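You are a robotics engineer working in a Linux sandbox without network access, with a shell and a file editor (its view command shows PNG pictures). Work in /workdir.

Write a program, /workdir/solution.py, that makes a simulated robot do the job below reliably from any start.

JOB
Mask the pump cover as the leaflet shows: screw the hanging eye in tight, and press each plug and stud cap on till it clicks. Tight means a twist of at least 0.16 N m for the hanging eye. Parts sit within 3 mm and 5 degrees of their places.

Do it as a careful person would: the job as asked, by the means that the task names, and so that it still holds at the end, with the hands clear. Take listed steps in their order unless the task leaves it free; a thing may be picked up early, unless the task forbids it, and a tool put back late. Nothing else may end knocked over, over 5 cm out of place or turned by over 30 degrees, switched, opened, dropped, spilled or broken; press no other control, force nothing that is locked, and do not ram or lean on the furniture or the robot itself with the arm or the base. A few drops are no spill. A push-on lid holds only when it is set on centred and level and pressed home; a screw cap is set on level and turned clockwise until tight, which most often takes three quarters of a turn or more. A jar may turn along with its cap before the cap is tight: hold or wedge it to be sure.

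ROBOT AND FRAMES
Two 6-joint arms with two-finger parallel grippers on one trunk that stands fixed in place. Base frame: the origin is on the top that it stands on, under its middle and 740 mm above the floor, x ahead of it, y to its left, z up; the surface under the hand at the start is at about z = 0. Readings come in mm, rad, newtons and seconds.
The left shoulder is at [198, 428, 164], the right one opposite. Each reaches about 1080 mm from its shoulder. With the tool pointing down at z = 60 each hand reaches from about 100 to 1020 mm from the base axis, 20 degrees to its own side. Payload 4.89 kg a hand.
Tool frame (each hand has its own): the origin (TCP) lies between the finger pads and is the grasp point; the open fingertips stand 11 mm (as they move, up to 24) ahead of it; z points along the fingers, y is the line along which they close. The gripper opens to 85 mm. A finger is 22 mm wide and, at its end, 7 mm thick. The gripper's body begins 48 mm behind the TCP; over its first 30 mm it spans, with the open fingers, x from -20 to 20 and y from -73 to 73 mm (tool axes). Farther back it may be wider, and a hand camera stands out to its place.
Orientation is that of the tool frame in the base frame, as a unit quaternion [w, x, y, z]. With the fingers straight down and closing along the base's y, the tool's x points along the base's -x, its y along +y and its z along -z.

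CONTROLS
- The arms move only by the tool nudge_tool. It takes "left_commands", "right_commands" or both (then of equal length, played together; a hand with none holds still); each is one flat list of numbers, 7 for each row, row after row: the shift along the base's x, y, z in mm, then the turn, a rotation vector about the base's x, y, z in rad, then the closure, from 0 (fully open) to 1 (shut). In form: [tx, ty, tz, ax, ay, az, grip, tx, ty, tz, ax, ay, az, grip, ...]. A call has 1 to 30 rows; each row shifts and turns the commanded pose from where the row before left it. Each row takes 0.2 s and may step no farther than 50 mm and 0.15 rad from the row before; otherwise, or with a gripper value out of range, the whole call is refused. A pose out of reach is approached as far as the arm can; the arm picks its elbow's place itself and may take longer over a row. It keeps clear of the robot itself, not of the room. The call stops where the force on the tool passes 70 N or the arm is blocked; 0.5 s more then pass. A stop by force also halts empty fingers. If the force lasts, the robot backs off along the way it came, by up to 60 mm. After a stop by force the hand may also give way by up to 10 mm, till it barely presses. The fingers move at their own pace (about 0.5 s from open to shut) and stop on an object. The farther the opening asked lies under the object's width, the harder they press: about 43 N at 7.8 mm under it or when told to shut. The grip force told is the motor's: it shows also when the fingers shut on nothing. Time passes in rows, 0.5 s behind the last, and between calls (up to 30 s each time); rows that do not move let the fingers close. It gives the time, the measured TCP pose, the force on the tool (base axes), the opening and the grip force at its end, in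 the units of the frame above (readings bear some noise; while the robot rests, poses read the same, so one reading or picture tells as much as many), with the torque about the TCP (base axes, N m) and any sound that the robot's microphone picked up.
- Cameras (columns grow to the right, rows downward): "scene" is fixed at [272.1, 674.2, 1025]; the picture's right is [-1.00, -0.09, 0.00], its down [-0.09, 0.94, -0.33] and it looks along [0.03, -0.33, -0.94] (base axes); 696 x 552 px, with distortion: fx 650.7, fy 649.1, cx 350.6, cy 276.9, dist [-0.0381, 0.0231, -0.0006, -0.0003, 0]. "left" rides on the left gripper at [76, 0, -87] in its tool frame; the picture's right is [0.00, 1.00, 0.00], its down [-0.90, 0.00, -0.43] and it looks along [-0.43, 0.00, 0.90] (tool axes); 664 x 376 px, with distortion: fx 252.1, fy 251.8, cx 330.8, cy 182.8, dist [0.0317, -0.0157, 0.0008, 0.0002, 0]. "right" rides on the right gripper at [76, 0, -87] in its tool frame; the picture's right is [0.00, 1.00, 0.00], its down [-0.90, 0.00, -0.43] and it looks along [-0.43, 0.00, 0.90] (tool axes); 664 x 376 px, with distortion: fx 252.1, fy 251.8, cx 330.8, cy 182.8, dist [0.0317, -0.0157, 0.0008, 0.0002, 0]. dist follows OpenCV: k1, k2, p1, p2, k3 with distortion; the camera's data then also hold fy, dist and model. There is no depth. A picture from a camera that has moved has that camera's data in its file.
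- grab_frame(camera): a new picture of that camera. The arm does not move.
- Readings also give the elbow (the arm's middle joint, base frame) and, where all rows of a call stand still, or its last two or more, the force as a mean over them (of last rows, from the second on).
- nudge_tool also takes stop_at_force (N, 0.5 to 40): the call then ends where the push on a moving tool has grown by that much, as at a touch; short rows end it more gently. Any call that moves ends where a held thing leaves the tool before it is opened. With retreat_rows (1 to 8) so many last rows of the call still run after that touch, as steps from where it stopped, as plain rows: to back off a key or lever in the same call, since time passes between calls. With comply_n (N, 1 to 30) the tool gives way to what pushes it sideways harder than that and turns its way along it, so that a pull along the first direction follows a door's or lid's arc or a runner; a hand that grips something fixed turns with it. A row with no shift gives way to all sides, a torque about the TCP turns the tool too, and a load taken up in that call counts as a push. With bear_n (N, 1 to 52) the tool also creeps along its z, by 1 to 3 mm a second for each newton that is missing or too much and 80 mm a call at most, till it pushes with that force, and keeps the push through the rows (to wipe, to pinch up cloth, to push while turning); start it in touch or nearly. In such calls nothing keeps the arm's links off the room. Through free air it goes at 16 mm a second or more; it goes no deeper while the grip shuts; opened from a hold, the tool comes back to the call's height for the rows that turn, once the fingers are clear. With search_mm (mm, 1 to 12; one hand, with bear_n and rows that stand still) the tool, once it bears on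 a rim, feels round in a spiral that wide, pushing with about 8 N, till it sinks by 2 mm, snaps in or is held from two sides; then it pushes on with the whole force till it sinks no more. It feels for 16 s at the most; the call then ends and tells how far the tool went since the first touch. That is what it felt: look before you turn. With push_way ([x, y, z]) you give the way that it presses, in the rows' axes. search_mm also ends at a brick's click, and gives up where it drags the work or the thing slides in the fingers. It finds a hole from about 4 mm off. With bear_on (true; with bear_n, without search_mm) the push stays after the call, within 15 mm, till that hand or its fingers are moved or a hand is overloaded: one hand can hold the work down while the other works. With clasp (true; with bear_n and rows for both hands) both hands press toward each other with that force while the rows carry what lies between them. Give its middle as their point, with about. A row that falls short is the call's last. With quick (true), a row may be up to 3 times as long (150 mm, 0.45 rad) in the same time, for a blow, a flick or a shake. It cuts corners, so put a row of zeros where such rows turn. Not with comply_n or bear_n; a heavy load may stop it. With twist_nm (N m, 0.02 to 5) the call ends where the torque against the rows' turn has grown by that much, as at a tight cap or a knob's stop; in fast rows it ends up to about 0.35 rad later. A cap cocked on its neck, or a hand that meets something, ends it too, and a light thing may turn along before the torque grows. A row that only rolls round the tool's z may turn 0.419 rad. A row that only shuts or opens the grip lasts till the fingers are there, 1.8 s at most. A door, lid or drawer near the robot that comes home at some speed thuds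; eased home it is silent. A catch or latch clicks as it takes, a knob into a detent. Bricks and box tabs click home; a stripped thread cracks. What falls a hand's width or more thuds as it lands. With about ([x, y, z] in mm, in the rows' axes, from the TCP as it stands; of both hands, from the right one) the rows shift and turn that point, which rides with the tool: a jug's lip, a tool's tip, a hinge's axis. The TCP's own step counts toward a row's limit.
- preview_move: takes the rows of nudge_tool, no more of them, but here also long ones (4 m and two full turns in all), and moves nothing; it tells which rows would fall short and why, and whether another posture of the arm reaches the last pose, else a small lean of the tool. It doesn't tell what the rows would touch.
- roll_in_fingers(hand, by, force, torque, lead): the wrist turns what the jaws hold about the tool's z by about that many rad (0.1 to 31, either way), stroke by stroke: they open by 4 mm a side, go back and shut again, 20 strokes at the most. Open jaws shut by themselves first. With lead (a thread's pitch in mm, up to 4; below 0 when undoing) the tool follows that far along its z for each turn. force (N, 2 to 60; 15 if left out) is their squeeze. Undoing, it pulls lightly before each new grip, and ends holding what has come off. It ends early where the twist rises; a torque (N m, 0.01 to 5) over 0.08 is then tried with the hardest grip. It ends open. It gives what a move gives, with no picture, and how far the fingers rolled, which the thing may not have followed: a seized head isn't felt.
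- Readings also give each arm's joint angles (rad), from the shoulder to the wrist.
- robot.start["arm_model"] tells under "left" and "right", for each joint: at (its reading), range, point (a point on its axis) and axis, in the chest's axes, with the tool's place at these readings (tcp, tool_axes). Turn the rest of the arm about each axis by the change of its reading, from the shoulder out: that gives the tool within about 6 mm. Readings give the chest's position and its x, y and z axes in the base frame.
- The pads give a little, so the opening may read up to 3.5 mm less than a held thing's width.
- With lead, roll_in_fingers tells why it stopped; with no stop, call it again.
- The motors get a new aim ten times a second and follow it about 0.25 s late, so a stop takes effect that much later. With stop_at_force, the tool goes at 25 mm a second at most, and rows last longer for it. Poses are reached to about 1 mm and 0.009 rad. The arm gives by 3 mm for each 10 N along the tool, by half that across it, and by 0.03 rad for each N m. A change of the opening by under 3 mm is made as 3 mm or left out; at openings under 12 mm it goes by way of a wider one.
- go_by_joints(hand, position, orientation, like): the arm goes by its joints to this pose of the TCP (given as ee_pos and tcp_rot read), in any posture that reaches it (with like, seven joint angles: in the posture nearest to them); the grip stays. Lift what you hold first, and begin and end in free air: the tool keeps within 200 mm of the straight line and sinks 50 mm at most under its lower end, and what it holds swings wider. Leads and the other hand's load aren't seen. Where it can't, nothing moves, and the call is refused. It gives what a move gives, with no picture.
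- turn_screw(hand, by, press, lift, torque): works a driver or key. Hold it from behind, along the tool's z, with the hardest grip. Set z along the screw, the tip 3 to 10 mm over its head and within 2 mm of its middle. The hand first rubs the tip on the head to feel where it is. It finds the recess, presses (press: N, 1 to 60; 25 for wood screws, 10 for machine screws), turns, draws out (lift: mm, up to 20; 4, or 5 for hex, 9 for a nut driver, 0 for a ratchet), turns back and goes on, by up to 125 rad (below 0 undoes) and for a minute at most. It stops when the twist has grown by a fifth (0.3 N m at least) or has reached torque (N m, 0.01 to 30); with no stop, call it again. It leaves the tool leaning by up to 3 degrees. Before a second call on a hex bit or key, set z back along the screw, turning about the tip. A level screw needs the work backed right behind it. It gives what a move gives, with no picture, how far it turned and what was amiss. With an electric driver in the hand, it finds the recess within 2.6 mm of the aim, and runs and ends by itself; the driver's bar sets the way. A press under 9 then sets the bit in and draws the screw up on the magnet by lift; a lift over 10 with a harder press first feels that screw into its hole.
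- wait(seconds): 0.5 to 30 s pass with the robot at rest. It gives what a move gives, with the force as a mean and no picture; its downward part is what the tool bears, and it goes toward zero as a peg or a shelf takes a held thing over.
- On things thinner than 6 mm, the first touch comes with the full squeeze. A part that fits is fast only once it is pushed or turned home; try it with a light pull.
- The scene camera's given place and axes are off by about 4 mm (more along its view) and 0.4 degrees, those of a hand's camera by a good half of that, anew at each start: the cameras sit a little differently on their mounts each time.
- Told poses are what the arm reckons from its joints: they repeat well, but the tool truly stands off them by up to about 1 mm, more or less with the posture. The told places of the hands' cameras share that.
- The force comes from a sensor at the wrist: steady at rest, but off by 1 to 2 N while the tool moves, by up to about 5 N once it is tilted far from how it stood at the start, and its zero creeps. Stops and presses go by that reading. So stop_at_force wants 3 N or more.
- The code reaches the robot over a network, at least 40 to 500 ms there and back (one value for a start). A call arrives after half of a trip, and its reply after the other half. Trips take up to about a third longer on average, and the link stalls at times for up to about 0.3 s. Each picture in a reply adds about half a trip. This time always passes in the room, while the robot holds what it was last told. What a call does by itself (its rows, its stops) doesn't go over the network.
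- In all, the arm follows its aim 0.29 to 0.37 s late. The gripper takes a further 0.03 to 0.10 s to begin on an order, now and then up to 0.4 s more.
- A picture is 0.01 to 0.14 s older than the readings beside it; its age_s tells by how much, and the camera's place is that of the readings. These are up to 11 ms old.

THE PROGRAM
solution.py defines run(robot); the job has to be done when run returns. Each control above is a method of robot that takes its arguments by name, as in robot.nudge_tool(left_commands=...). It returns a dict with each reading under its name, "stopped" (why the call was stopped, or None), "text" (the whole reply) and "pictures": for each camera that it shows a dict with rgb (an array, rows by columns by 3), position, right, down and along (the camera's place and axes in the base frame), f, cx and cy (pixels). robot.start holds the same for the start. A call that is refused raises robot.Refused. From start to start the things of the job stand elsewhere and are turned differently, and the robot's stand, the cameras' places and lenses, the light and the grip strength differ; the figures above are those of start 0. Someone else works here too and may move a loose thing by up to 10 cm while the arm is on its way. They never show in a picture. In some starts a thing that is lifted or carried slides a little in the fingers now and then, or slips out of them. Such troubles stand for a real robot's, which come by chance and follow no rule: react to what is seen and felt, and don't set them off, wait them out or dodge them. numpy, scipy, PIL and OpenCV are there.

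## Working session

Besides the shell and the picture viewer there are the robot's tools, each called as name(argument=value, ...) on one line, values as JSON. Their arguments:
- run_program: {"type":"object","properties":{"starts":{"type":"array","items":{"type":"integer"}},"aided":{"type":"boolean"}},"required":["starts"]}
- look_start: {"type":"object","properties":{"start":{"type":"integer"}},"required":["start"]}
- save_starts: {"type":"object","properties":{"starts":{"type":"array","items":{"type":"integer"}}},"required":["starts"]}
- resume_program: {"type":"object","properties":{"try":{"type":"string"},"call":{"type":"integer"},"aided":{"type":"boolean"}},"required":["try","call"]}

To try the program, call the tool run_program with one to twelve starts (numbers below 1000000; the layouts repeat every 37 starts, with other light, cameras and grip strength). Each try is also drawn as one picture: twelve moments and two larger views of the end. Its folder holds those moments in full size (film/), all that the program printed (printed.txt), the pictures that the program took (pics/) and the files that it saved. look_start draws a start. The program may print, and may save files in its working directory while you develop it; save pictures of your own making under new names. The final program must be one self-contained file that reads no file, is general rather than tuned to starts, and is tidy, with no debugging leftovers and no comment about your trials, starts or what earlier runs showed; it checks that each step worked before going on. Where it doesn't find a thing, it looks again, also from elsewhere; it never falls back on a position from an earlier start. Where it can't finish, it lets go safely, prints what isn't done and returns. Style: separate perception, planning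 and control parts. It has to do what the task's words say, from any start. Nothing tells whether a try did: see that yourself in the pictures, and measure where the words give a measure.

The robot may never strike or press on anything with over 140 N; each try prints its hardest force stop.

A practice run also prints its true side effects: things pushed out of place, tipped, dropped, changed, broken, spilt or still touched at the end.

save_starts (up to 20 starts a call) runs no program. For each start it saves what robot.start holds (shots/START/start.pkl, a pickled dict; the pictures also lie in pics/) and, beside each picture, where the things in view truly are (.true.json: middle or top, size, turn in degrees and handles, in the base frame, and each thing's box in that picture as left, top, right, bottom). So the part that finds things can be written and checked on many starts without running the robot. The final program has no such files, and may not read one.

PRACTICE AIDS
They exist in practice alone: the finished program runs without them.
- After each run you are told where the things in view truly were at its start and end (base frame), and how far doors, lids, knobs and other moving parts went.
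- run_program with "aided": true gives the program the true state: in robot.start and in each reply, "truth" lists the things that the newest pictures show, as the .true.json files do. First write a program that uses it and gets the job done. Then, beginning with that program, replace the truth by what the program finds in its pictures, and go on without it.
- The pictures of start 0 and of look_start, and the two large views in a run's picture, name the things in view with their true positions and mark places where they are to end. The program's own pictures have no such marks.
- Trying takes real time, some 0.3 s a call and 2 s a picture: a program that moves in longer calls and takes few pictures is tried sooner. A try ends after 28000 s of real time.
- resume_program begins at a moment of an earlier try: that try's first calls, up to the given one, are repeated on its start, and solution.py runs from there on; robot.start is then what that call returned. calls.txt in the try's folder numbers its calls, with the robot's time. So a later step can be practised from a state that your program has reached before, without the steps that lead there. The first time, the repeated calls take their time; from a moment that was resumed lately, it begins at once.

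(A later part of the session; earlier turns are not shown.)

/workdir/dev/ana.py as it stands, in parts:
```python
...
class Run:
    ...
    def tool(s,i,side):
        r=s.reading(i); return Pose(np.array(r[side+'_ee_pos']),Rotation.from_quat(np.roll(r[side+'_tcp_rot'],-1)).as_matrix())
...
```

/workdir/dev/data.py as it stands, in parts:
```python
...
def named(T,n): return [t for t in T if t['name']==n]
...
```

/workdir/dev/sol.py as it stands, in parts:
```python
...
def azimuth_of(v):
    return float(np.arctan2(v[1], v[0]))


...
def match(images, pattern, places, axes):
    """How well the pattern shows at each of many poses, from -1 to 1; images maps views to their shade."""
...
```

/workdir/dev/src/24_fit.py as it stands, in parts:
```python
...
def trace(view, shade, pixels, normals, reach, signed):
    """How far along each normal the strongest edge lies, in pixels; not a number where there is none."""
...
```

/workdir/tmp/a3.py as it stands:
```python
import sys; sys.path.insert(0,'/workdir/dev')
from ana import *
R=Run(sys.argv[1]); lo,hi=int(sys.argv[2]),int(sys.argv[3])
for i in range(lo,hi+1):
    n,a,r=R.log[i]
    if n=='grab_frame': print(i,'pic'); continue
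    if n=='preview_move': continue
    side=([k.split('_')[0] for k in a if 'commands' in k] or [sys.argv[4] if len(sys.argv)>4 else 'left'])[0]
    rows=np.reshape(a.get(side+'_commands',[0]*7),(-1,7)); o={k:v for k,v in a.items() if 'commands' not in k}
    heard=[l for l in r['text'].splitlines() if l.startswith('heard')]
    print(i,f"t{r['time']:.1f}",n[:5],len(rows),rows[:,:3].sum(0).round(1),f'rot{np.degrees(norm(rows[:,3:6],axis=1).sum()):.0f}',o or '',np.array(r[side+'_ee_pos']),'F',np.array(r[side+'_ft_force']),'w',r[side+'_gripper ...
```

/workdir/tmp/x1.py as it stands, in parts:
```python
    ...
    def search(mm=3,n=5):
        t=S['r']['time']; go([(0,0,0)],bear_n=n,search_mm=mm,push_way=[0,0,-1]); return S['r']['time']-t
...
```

```bash
cd /workdir && export OMP_NUM_THREADS=1; cat > tmp/a12.py <<'E'
import sys; sys.path.insert(0,'/workdir/dev')
from ana import *
import re
# forces over a limit, by step
lim=float(sys.argv[2])
for d in sorted(glob.glob(f'/workdir/runs/{sys.argv[1]}_start*')):
    s=d.split('start')[1]; R=Run(sys.argv[1]+'_'+s); marks=[(int(m[1]),m[2]) for m in (re.match(r'\[(\d+)\] (?:!! )?(\w+)',l) for l in open(d+'/trace.txt')) if m]; out={}
    for i,(n,a,r) in enumerate(R.log):
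        if n!='nudge_tool': continue
        side=[k for k in a if 'commands' in k][0].split('_')[0]; F=np.array(r[side+'_ft_force']); step=next(((j,w) for j,w in marks if j>=i),(0,'end'))
        if norm(F[:2])>lim or (abs(F[2])>lim and step[1]!='press'): out.setdefault(step,[]).append(f"{i}:{norm(F[:2]):.0f}/{F[2]:.0f}")
    print(s,'; '.join(f"{w} {' '.join(v[:7])}" for (j,w),v in list(out.items())[:6]))
E
python3 tmp/a12.py 023 7; python3 tmp/a3.py 023_2 90 125 | cut -c1-135
```

```text
0 press 164:10/33
1 tighten 78:9/0 83:8/-0 88:11/1 98:8/-0 103:11/1 107:8/0 108:8/1; press 302:8/30; press 602:8/25
11 tighten 122:7/1 127:11/1 132:10/-0 142:10/0; press 214:9/24
14 tighten 180:4/10 182:4/10 184:6/13 186:6/12 188:6/12 190:6/12 192:6/12; press 284:7/44 285:10/53; press 307:9/50 308:11/60; press 331:8/51 332:11/59; press 355:8/53; press 377:10/53
17 
2 tighten 109:8/-1 114:8/2 119:9/-0 124:10/0 128:7/0; press 254:8/26; press 499:7/24
22 tighten 98:8/0 103:8/-0; press 155:8/32; press 194:9/33
25 press 169:8/24; press 431:8/28
36 tighten 89:9/-0 94:10/0 99:7/0 109:8/0 114:9/0; press 172:10/33; press 524:8/25
4 press 161:8/24
5 
9 press 277:7/38 278:8/42 279:11/52; press 300:8/44 301:11/53; press 320:8/30 321:10/38 322:12/44 323:14/54; press 343:7/38 344:11/44 345:10/52; press 364:7/29 366:11/44 367:10/52; press 388:8/43 389:10/52
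90 t153.6 nudge 16 [ 71.5  33.9 -21.6] rot116  [323.  156.1 119. ] F [ 0.3  0.1 -0.8] w 44.5 
91 t157.5 nudge 15 [  0.1  -0.  -44.9] rot0 {'stop_at_force': 6} [323.3 156.2  74. ] F [-0.2  0.1  0. ] w 44.5 
92 t158.8 wait 1 [0 0 0] rot0 {'seconds': 0.5} [323.2 156.2  74. ] F [0.1 0.5 0.1] w 44.5 
93 t160.3 nudge 1 [0. 0. 0.] rot0  [323.2 156.5  74.1] F [0.2 1.4 0.1] w 8.2 
94 t164.4 nudge 16 [ 0.   0.  -0.4] rot118 {'twist_nm': 0.1} [322.8 155.8  73.8] F [-2.9 -2.1  0.7] w 8.2 
95 t165.9 nudge 1 [0. 0. 0.] rot0  [323.5 156.3  73.5] F [0.5 0.  0.3] w 44.1 
96 t171.8 nudge 25 [-0.1 -0.3  0.6] rot180  [323.2 155.7  74.7] F [-0.2 -0.4 -0.4] w 44.1 
97 t173.1 wait 1 [0 0 0] rot0 {'seconds': 0.5} [323.1 155.7  74.7] F [-0.2 -0.3 -0.3] w 44.1 
98 t174.4 nudge 1 [0. 0. 0.] rot0  [322.4 155.6  74.8] F [-2.4  0.6  0.2] w 8.2 
99 t180.7 nudge 25 [ 0.   0.  -0.6] rot180 {'twist_nm': 0.1} [322.9 157.   74.1] F [2.1 3.4 0.2] w 8.2 
100 t182.5 nudge 1 [0. 0. 0.] rot0  [322.9 157.   74. ] F [ 0.1 -0.4  0.2] w 44.1 
101 t188.4 nudge 25 [ 0.3 -0.3  0.3] rot180  [322.9 155.   74.3] F [-0.5 -0.7  0.4] w 44.1 
102 t189.7 wait 1 [0 0 0] rot0 {'seconds': 0.5} [322.9 155.   74.3] F [-0.3 -0.5  0.7] w 44.1 
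103 t191.2 nudge 1 [0. 0. 0.] rot0  [322.1 155.2  75. ] F [-2.6  0.8  0.3] w 8.2 
104 t198.5 nudge 25 [ 0.   0.  -0.6] rot180 {'twist_nm': 0.1} [323.  157.3  74.2] F [ 0.3  6.8 -0.5] w 8.2 
105 t200.2 nudge 1 [0. 0. 0.] rot0  [323.  157.4  74.2] F [-0.1  0.1 -0.4] w 44.1 
106 t206.2 nudge 25 [ 0.2 -0.9  0.1] rot180  [323.6 154.6  74.8] F [ 0.   0.8 -0.1] w 44.1 
107 t207.4 wait 1 [0 0 0] rot0 {'seconds': 0.5} [323.6 154.6  74.8] F [-0.3  1.1  0.1] w 44.1 
108 t209.0 nudge 1 [0. 0. 0.] rot0  [322.3 154.8  74.3] F [-4.5  2.1  0.5] w 8.2 
109 t215.7 nudge 25 [ 0.   0.  -0.6] rot180 {'twist_nm': 0.1} [323.3 156.7  73.8] F [ 1.2  8.4 -0.6] w 8.2 
110 t217.4 nudge 1 [0. 0. 0.] rot0  [323.3 156.7  73.7] F [-0.3  0.  -0.1] w 44.1 
111 t223.3 nudge 25 [-0.   0.1  0.5] rot180  [323.4 154.7  75.7] F [-0.3  0.3  0.1] w 44.1 
112 t224.6 wait 1 [0 0 0] rot0 {'seconds': 0.5} [323.4 154.7  75.8] F [ 0.1  0.4 -0.3] w 44.1 
113 t226.2 nudge 1 [0. 0. 0.] rot0  [322.5 155.   75.7] F [-3.1  0.6  1.1] w 7.4 
114 t234.1 nudge 25 [ 0.   0.  -0.6] rot180 {'twist_nm': 0.1} [322.9 155.8  75.1] F [-2.9  7.4  1.9] w 7.4 
115 t235.8 nudge 1 [0. 0. 0.] rot0  [322.8 155.9  75.1] F [0.  0.1 0.2] w 44.1 
116 t241.8 nudge 25 [ 0.1  1.9 -0.8] rot180  [323.5 156.4  74.6] F [-0.5  0.6 -0.5] w 44.1 
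117 t243.0 wait 1 [0 0 0] rot0 {'seconds': 0.5} [323.5 156.4  74.6] F [ 0.1  1.  -0.3] w 44.1 
118 t244.3 nudge 1 [0. 0. 0.] rot0  [323.3 156.5  74.7] F [-1.3  1.2 -0.1] w 7.4 
119 t253.1 nudge 25 [ 0.   0.  -0.6] rot180 {'twist_nm': 0.1} [322.4 154.8  73.8] F [-3.6 -8.2 -0.3] w 7.4 
120 t254.8 nudge 1 [0. 0. 0.] rot0  [322.4 154.8  73.8] F [-0.6  0.8 -0.4] w 44.1 
121 t260.7 nudge 25 [0.6 1.9 0.5] rot180  [324.2 158.8  74.9] F [-0.8  0.1 -0.1] w 44.1 
122 t262.0 wait 1 [0 0 0] rot0 {'seconds': 0.5} [324.2 158.8  74.9] F [-0.5  0.   0. ] w 44.1 
123 t263.5 nudge 1 [0. 0. 0.] rot0  [324.2 158.8  75. ] F [-0.8  0.9  0.6] w 8.2 
124 t273.0 nudge 25 [ 0.   0.  -0.6] rot179 {'twist_nm': 0.1} [321.7 156.5  74.4] F [-8.7 -4.4  0.3] w 8.2 
125 t274.7 nudge 1 [0. 0. 0.] rot0  [321.6 156.4  74.4] F [-0.6  0.   0.2] w 44.1 
```

```bash
cd /workdir && export OMP_NUM_THREADS=1; sed -n 8,22p runs/023_start14/trace.txt | grep -v "fit_cover\|review" | cut -c1-120; cat > tmp/a13.py <<'E'
import sys; sys.path.insert(0,'/workdir/dev')
from ana import *
R=Run(sys.argv[1]); side=sys.argv[4]
for i in range(int(sys.argv[2]),int(sys.argv[3])+1):
    n,a,r=R.log[i]
    if side+'_ee_pos' in r:
        e=named(r.get('truth',[]),'hanging eye'); T=R.tool(i,side)
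        print(i,n[:4],T.p,f"az{np.degrees(azimuth_of(T.R[:,0])):.1f}",r[side+'_ft_force'],r[side+'_moment'],r[side+'_gripper_width'],(e[0]['centre'][2],e[0]['yaw']) if e else '',(r['stopped'] or '')[:22])
E
python3 tmp/a13.py 023_14 168 200 left
```

```text
[51] pick w36.0 
[51] seating [ 196.1 -334.2   62.1] m4.6 lean61 seat0 
[64] lead_in True off[ 0.6 -0.1  0.6] F[ 3.8 -0.8 -1.1] 
[75] standing_part <steel [ 179.8 -347.7   57.6] az-75 el89 s0.64 l1.00> d[ 0.6 -0.2 -0.4] 
[75] sweep left end0 stroke90 m10.1 
[92] calibrate [ 221.4 -315.9   -0. ] yaw127.58 s0.77 n1771 mount[-0.6  0.2 -0.6] 
[201] tighten False 0.030 
[217] tighten True 0.260 
[219] screw -29.03692598948762 
[219] transfer right direct red[ 314.5 -133.2   16.9] tilt-12 slant12 w38/50 m16.5 
[236] calibrate [ 221.1 -315.5    0. ] yaw127.59 s0.66 n1612 mount[-1.4  1.2  1.7] 
168 nudg [ 179.8 -347.6   74.2] az0.0 [0.2, 0.4, 0.3] [-0.03, 0.01, 0.02] 36.0 (45.0, 90.0) 
169 nudg [ 179.8 -347.6   74.2] az0.0 [-0.2, 0.3, 0.4] [-0.01, -0.04, -0.02] 43.9 (45.0, 90.0) 
170 nudg [ 179.7 -347.7   74.8] az89.8 [-0.1, 0.1, -0.2] [0.01, -0.04, 0.01] 43.9 (45.0, 90.0) 
171 wait [ 179.7 -347.7   74.8] az89.7 [-0.2, -0.2, -0.1] [0.07, -0.03, 0.02] 43.9 (45.0, 90.0) 
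172 nudg [ 179.7 -347.7   74.9] az89.7 [-0.1, 0.1, 0.4] [0.02, -0.03, -0.01] 7.6 (45.0, 90.0) 
173 nudg [ 179.7 -347.6   74.6] az-0.0 [0.1, 0.6, 0.2] [-0.06, 0.0, 0.03] 7.6 (45.0, 0.0) 
174 nudg [ 179.7 -347.6   74.6] az-0.1 [0.0, 0.4, 0.3] [-0.02, -0.02, -0.01] 43.9 (45.0, 0.0) 
175 nudg [ 180.1 -347.9   75. ] az90.0 [0.0, 0.7, -0.2] [-0.08, -0.01, -0.01] 43.9 (45.0, 0.0) 
176 wait [ 180.1 -347.9   74.9] az89.9 [-0.2, 0.7, 0.1] [-0.07, -0.05, 0.0] 43.9 (45.0, 0.0) 
177 nudg [ 179.8 -348.    75.3] az89.9 [-2.1, 0.7, 1.1] [-0.13, -0.05, 0.01] 35.5 (45.0, 0.0) 
178 nudg [ 179.4 -348.1   81.7] az55.8 [-1.8, 2.2, 6.8] [0.02, -0.05, -0.07] 30.4 (45.0, -32.0) stopped in row 6 (left
179 wait [ 179.4 -348.1   82. ] az56.1 [-1.7, 2.1, 6.4] [0.03, -0.05, -0.04] 30.4 (45.0, -32.0) 
180 nudg [ 179.1 -348.5   83.7] az50.9 [-2.2, 3.7, 10.1] [0.0, -0.01, 0.11] 28.8 (45.0, -32.0) 
181 wait [ 179.  -348.5   83.7] az50.6 [-2.0, 3.7, 10.2] [0.02, -0.01, 0.09] 28.8 (45.0, -32.0) 
182 nudg [ 178.7 -348.6   84.2] az45.2 [-2.2, 3.1, 10.2] [0.03, 0.03, 0.11] 28.1 (45.0, -34.0) 
183 wait [ 178.7 -348.6   84.2] az45.1 [-2.1, 2.8, 10.3] [0.07, 0.03, 0.1] 28.1 (45.0, -34.0) 
184 nudg [ 178.6 -348.8   84.6] az39.8 [-4.9, 3.5, 12.7] [0.07, 0.09, 0.07] 27.6 (45.0, -34.0) 
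185 wait [ 178.6 -348.7   84.6] az39.7 [-4.8, 3.3, 12.1] [0.06, 0.11, 0.05] 27.6 (45.0, -34.0) 
186 nudg [ 178.2 -348.8   84.8] az33.9 [-4.5, 4.0, 11.9] [0.06, 0.03, -0.01] 26.8 (45.0, -34.0) 
187 wait [ 178.2 -348.8   84.8] az33.8 [-4.4, 4.2, 11.8] [0.03, 0.02, -0.04] 26.8 (45.0, -34.0) 
188 nudg [ 178.2 -348.6   85. ] az28.2 [-4.4, 4.6, 12.1] [0.06, 0.07, -0.06] 25.6 (45.0, -34.0) 
189 wait [ 178.2 -348.6   85. ] az28.2 [-4.2, 4.9, 12.5] [0.05, 0.09, -0.08] 25.6 (45.0, -34.0) 
190 nudg [ 178.2 -348.4   85.1] az22.3 [-3.9, 4.6, 12.1] [0.14, 0.01, -0.13] 24.4 (45.0, -34.0) 
191 wait [ 178.2 -348.4   85.1] az22.3 [-4.2, 4.6, 11.6] [0.1, -0.01, -0.15] 24.4 (45.0, -34.0) 
192 nudg [ 178.3 -348.3   84.8] az16.8 [-4.4, 3.4, 11.6] [0.1, 0.04, 0.03] 7.9 (45.0, 17.0) 
193 wait [ 178.3 -348.3   84.8] az16.9 [-4.5, 3.3, 12.0] [0.11, 0.03, 0.03] 7.9 (45.0, 17.0) 
194 nudg [ 178.2 -348.3   84.7] az11.1 [-4.1, 3.9, 12.6] [0.05, 0.07, 0.02] 7.9 (45.0, 11.0) 
195 wait [ 178.2 -348.3   84.7] az11.1 [-3.9, 4.0, 12.7] [0.05, 0.09, 0.02] 7.9 (45.0, 11.0) 
196 nudg [ 178.2 -348.    84.5] az5.3 [-4.5, 4.3, 13.1] [0.11, -0.01, 0.05] 7.9 (45.0, 5.0) 
197 wait [ 178.2 -348.    84.5] az5.2 [-4.4, 4.5, 12.9] [0.08, 0.01, 0.05] 7.9 (45.0, 5.0) 
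198 nudg [ 178.2 -347.8   84.5] az-0.5 [-4.5, 4.4, 12.2] [0.05, -0.02, 0.03] 7.9 (45.0, 0.0) 
199 wait [ 178.2 -347.8   84.5] az-0.5 [-4.4, 4.1, 12.3] [0.09, 0.01, 0.02] 7.9 (45.0, 0.0) 
200 nudg [ 178.2 -347.6   84.4] az-6.3 [-4.1, 4.5, 12.7] [0.04, 0.03, 0.04] 7.9 (45.0, -6.0) 
```

```bash
cd /workdir && export OMP_NUM_THREADS=1; python3 tmp/a13.py 023_14 201 218 left | cut -c1-130 | tail -12; cat > tmp/a14.py <<'E'
import sys; sys.path.insert(0,'/workdir/dev')
from ana import *
import re
for d in sorted(glob.glob(f'/workdir/runs/{sys.argv[1]}_start*')):
    s=d.split('start')[1]; R=Run(sys.argv[1]+'_'+s); tr=open(d+'/trace.txt').read()
    if '] screw' not in tr: continue
    a,side=re.findall(r'\[(\d+)\] sweep (\w+)',tr)[-1]; b=int(re.search(r'\[(\d+)\] screw',tr)[1])
    idle=[r[side+'_moment'][2] for n,x,r in R.log[int(a):b] if n=='wait' and r[side+'_gripper_width']>40]
    idle2=[r[side+'_moment'][2] for n,x,r in R.log[int(a):b] if n=='nudge_tool' and side+'_commands' in x and 40<r[side+'_gripper_width']<50]
    print(s,len(idle),'wait %.3f+-%.3f'%(np.mean(idle),np.std(idle)),'nudge %.3f+-%.3f'%(np.mean(idle2),np.std(idle2)),[(round(np.degrees(azimuth_of(R.tool(i,side).R[:,0]))),R.log[i][2][side+'_moment'][2]) for i in range(b-12,b-1) if R.log[i][0]=='wait' and R.log[i][2][side+'_gripper_width']<40])
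print(R.log[b-2][2]['text'][:900])
E
python3 tmp/a14.py 023
```

```text
207 wait [ 179.9 -348.    68.4] az55.7 [0.0, 0.6, 0.2] [-0.04, 0.01, -0.16] 35.5 (45.0, -34.0) 
208 nudg [ 179.9 -348.    68.3] az50.7 [-0.3, 0.2, 0.1] [-0.03, -0.02, 0.21] 35.5 (45.0, -39.0) 
209 wait [ 179.9 -348.    68.3] az50.7 [-0.1, 0.1, 0.5] [-0.01, -0.01, 0.19] 35.5 (45.0, -39.0) 
210 nudg [ 179.9 -348.    68.3] az49.5 [-0.2, 0.3, 0.6] [-0.04, -0.05, 0.21] 35.5 (45.0, -40.0) 
211 wait [ 179.9 -348.    68.3] az49.5 [-0.3, 0.4, 0.7] [-0.06, -0.06, 0.2] 35.5 (45.0, -40.0) 
212 nudg [ 179.9 -348.    68.3] az48.5 [-0.4, 0.5, 0.7] [-0.06, -0.06, 0.21] 35.5 (45.0, -41.0) 
213 wait [ 179.9 -348.    68.3] az48.5 [0.0, 0.3, 1.0] [-0.04, -0.02, 0.2] 35.5 (45.0, -41.0) 
214 nudg [ 179.9 -348.    68.3] az47.4 [0.0, 0.5, 0.6] [-0.06, -0.01, 0.24] 35.5 (45.0, -42.0) 
215 wait [ 179.9 -348.    68.3] az47.3 [0.1, 0.3, 0.4] [-0.04, 0.0, 0.2] 35.5 (45.0, -42.0) 
216 nudg [ 179.8 -348.    68.3] az46.3 [0.1, 0.4, 0.5] [-0.05, 0.01, 0.24] 35.5 (45.0, -43.0) 
217 wait [ 179.8 -348.    68.3] az46.3 [0.1, 0.1, 0.4] [-0.02, -0.01, 0.25] 35.5 (45.0, -43.0) 
218 nudg [ 179.8 -348.    68.3] az45.8 [0.2, 0.4, 0.3] [-0.04, 0.0, -0.01] 44.4 (45.0, -43.0) 
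0 9 wait -0.001+-0.007 nudge 0.002+-0.007 [(141, -0.12), (136, 0.17), (134, 0.18), (132, 0.17), (130, 0.22), (129, 0.3)]
1 9 wait 0.003+-0.005 nudge 0.003+-0.008 [(-173, -0.06), (-179, 0.15), (179, 0.16), (176, 0.2), (175, 0.22), (173, 0.24)]
11 9 wait -0.001+-0.007 nudge -0.004+-0.014 [(-142, -0.15), (-147, 0.18), (-149, 0.22), (-150, 0.21), (-151, 0.22), (-152, 0.23)]
14 18 wait -0.008+-0.011 nudge -0.010+-0.009 [(56, -0.16), (51, 0.19), (50, 0.2), (49, 0.2), (47, 0.2), (46, 0.25)]
17 9 wait -0.003+-0.012 nudge 0.002+-0.011 [(-88, -0.14), (-94, 0.19), (-95, 0.18), (-96, 0.18), (-98, 0.2), (-99, 0.23)]
2 9 wait 0.019+-0.011 nudge 0.018+-0.010 [(-149, 0.01), (-154, 0.04), (-160, 0.19), (-162, 0.26)]
22 0 wait nan+-nan nudge nan+-nan [(118, -0.14), (113, 0.15), (110, 0.21), (109, 0.22)]
25 9 wait 0.000+-0.012 nudge -0.003+-0.012 [(-172, -0.12), (-177, 0.15), (179, 0.19), (177, 0.22), (176, 0.25)]
36 9 wait 0.011+-0.006 nudge 0.012+-0.010 [(-153, 0.15), (-156, 0.18), (-159, 0.19), (-161, 0.23), (-162, 0.21), (-163, 0.26)]
4 9 wait 0.009+-0.009 nudge 0.008+-0.011 [(-96, -0.09), (-101, 0.17), (-104, 0.22), (-105, 0.19), (-107, 0.26)]
5 9 wait -0.000+-0.012 nudge -0.002+-0.009 [(118, 0.17), (116, 0.18), (114, 0.22), (113, 0.2), (112, 0.21), (111, 0.26)]
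9 9 wait -0.004+-0.007 nudge -0.008+-0.010 [(115, -0.11), (110, 0.14), (107, 0.19), (106, 0.2), (105, 0.21), (103, 0.23)]
time: 367.8
left_ee_pos: [285.8, 292.8, 74.1]
left_tcp_rot: [0.0, 0.62, 0.785, 0.001]
left_ft_force: [-0.2, -0.5, 0.1]
left_mean force: [-0.07, -0.42, 0.1]
left_moment: [0.02, -0.01, 0.23]
left_gripper_width: 8.0
left_grip_force: 38.7
left_joint angles: [-0.03, -0.494, 0.0, 2.667, 2.176, 1.573, -1.367]
left_elbow: [-141.0, 407.0, 538.0]
right_ee_pos: [31.6, -215.3, 637.3]
right_tcp_rot: [-0.001, -0.479, 0.878, 0.0]
right_ft_force: [0.6, 0.0, -0.6]
right_mean force: [0.47, -0.06, -0.45]
right_moment: [0.0, 0.1, -0.02]
right_gripper_width: 85.2
right_grip_force: 0.1
right_joint angles: [1.0, -0.396, 0.0, 0.998, 0.6, 1.569, 0.002]
right_elbow: [-35.0, -553.9, 555.9]
chest position: [-0.0, -0.0, 163.9]
chest axes: [[1.0, 0.0, 0.0], [0.0, 1.0, 0.0], [0.0, 0.0, 1.0]]
numpy/_core/fromnumeric.py:3860: RuntimeWarning: Mean of empty slice.
  return _methods._mean(a, axis=axis, dtype=dtype,
numpy/_core/_methods.py:144: RuntimeWarning: invalid value encountered in scalar divide
  ret = ret.dtype.type(ret / rcount)
numpy/_core/_methods.py:222: RuntimeWarning: Degrees of freedom <= 0 for slice
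  ret = _var(a, axis=axis, dtype=dtype, out=out, ddof=ddof,
numpy/_core/_methods.py:180: RuntimeWarning: invalid value encountered in divide
  arrmean = um.true_divide(arrmean, div, out=arrmean,
numpy/_core/_methods.py:214: RuntimeWarning: invalid value encountered in scalar divide
  ret = ret.dtype.type(ret / rcount)
```

```bash
cd /workdir && cat tmp/p19.py; ls tmp/*.pkl; grep -n "class Chain" -A3 dev/sol.py | head -5
```

```text
import sys; sys.path.insert(0,'/workdir/dev'); sys.path.insert(0,'/workdir/tmp')
from p16 import *
for i in map(int,sys.argv[1:]):
    V,T,S=scene(i); P=parts_of(i,V,T,S); fx=fixed_of(S,V); o=f'{i}:'
    for p in P:
        so=fx+[s for q in P if q is not p for s in q.solids()]
        if not grasps(S.chain,so,p,true_pinches(p)):
            G=grasps(S.chain,so,p,makeshift_pinches(p)); o+=f' {p.kind.colour}:{len(G)}'+(f'/{G[0].merit:.1f}' if G else '')
    o+=' | press'
    for seat in SEATS:
        so=fx+[s for t in SEATS if t is not seat and SEATS.index(t)<=(SEATS.index(seat) if seat.kind in(EYE,LARGE_PLUG) else 3 if seat.kind is SMALL_PLUG else 8) for s in Part(t.kind,seated_pose(S.cover,t,t.depth)).solids()]
        pl=pressings(S.chain,so,seated_pose(S.cover,seat,seat.depth)(UP*seat.kind.top)); 
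        o+=f' {np.degrees(np.arccos(-pl[0].tool.axis[2].clip(-1,1))):.0f}' if pl else ' -'
        if seat.kind is EYE:
            sp=Space(S.chain,so,50); c=S.cover(np.array([0,52,52+tip_reach(8)])); tl=Pose.row([Pose(c,pointing_down(a)) for a in around(24)]); r=sp.room(S.chain.joints(tl))
            o+='['+''.join('#' if x>1 else '.' for x in r)+']'
        if seat.kind is not LARGE_PLUG:
            part=Part(seat.kind,lying_pose(seat.kind,np.array([450,400*S.m,0]),0.)); n=[]
            G=grasps(S.chain,[BENCH],part,true_pinches(part)[:1]); G+=grasps(S.chain,[BENCH],pp:=Part(seat.kind,lying_pose(seat.kind,np.array([450,400*S.m,0]),np.pi)),true_pinches(pp)[:1])
            g=min([g for g in G if g.tool.R[2,0]>0 and abs(np.arccos(-g.tool.R[2,2])-rad(45))<.03],key=lambda g:slant_of(g.held))
            o+=f'({len(seatings(S.chain,so,g.held,g.width,S.cover,[seat]))})'
    print(o,flush=True)
tmp/bundle.pkl
tmp/cal.pkl
tmp/parts0.pkl
tmp/parts1.pkl
tmp/parts10.pkl
tmp/parts11.pkl
tmp/parts12.pkl
tmp/parts13.pkl
tmp/parts14.pkl
tmp/parts15.pkl
tmp/parts16.pkl
tmp/parts17.pkl
tmp/parts18.pkl
tmp/parts19.pkl
tmp/parts2.pkl
tmp/parts20.pkl
tmp/parts21.pkl
tmp/parts22.pkl
tmp/parts23.pkl
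tmp/parts24.pkl
tmp/parts25.pkl
tmp/parts26.pkl
tmp/parts27.pkl
tmp/parts28.pkl
tmp/parts29.pkl
tmp/parts3.pkl
tmp/parts30.pkl
tmp/parts32.pkl
tmp/parts33.pkl
tmp/parts34.pkl
tmp/parts35.pkl
tmp/parts36.pkl
tmp/parts4.pkl
tmp/parts5.pkl
tmp/parts6.pkl
tmp/parts7.pkl
tmp/parts8.pkl
tmp/parts9.pkl
328:class Chain:
329-    """Kinematics of one arm, with the elbow up and the wrist ahead. The left arm mirrors the right."""
330-    UPPER, FORE, OFFSET, WRIST, TOOL = 425.0, 392.0, 134.0, 100.0, 242.1
331-
```

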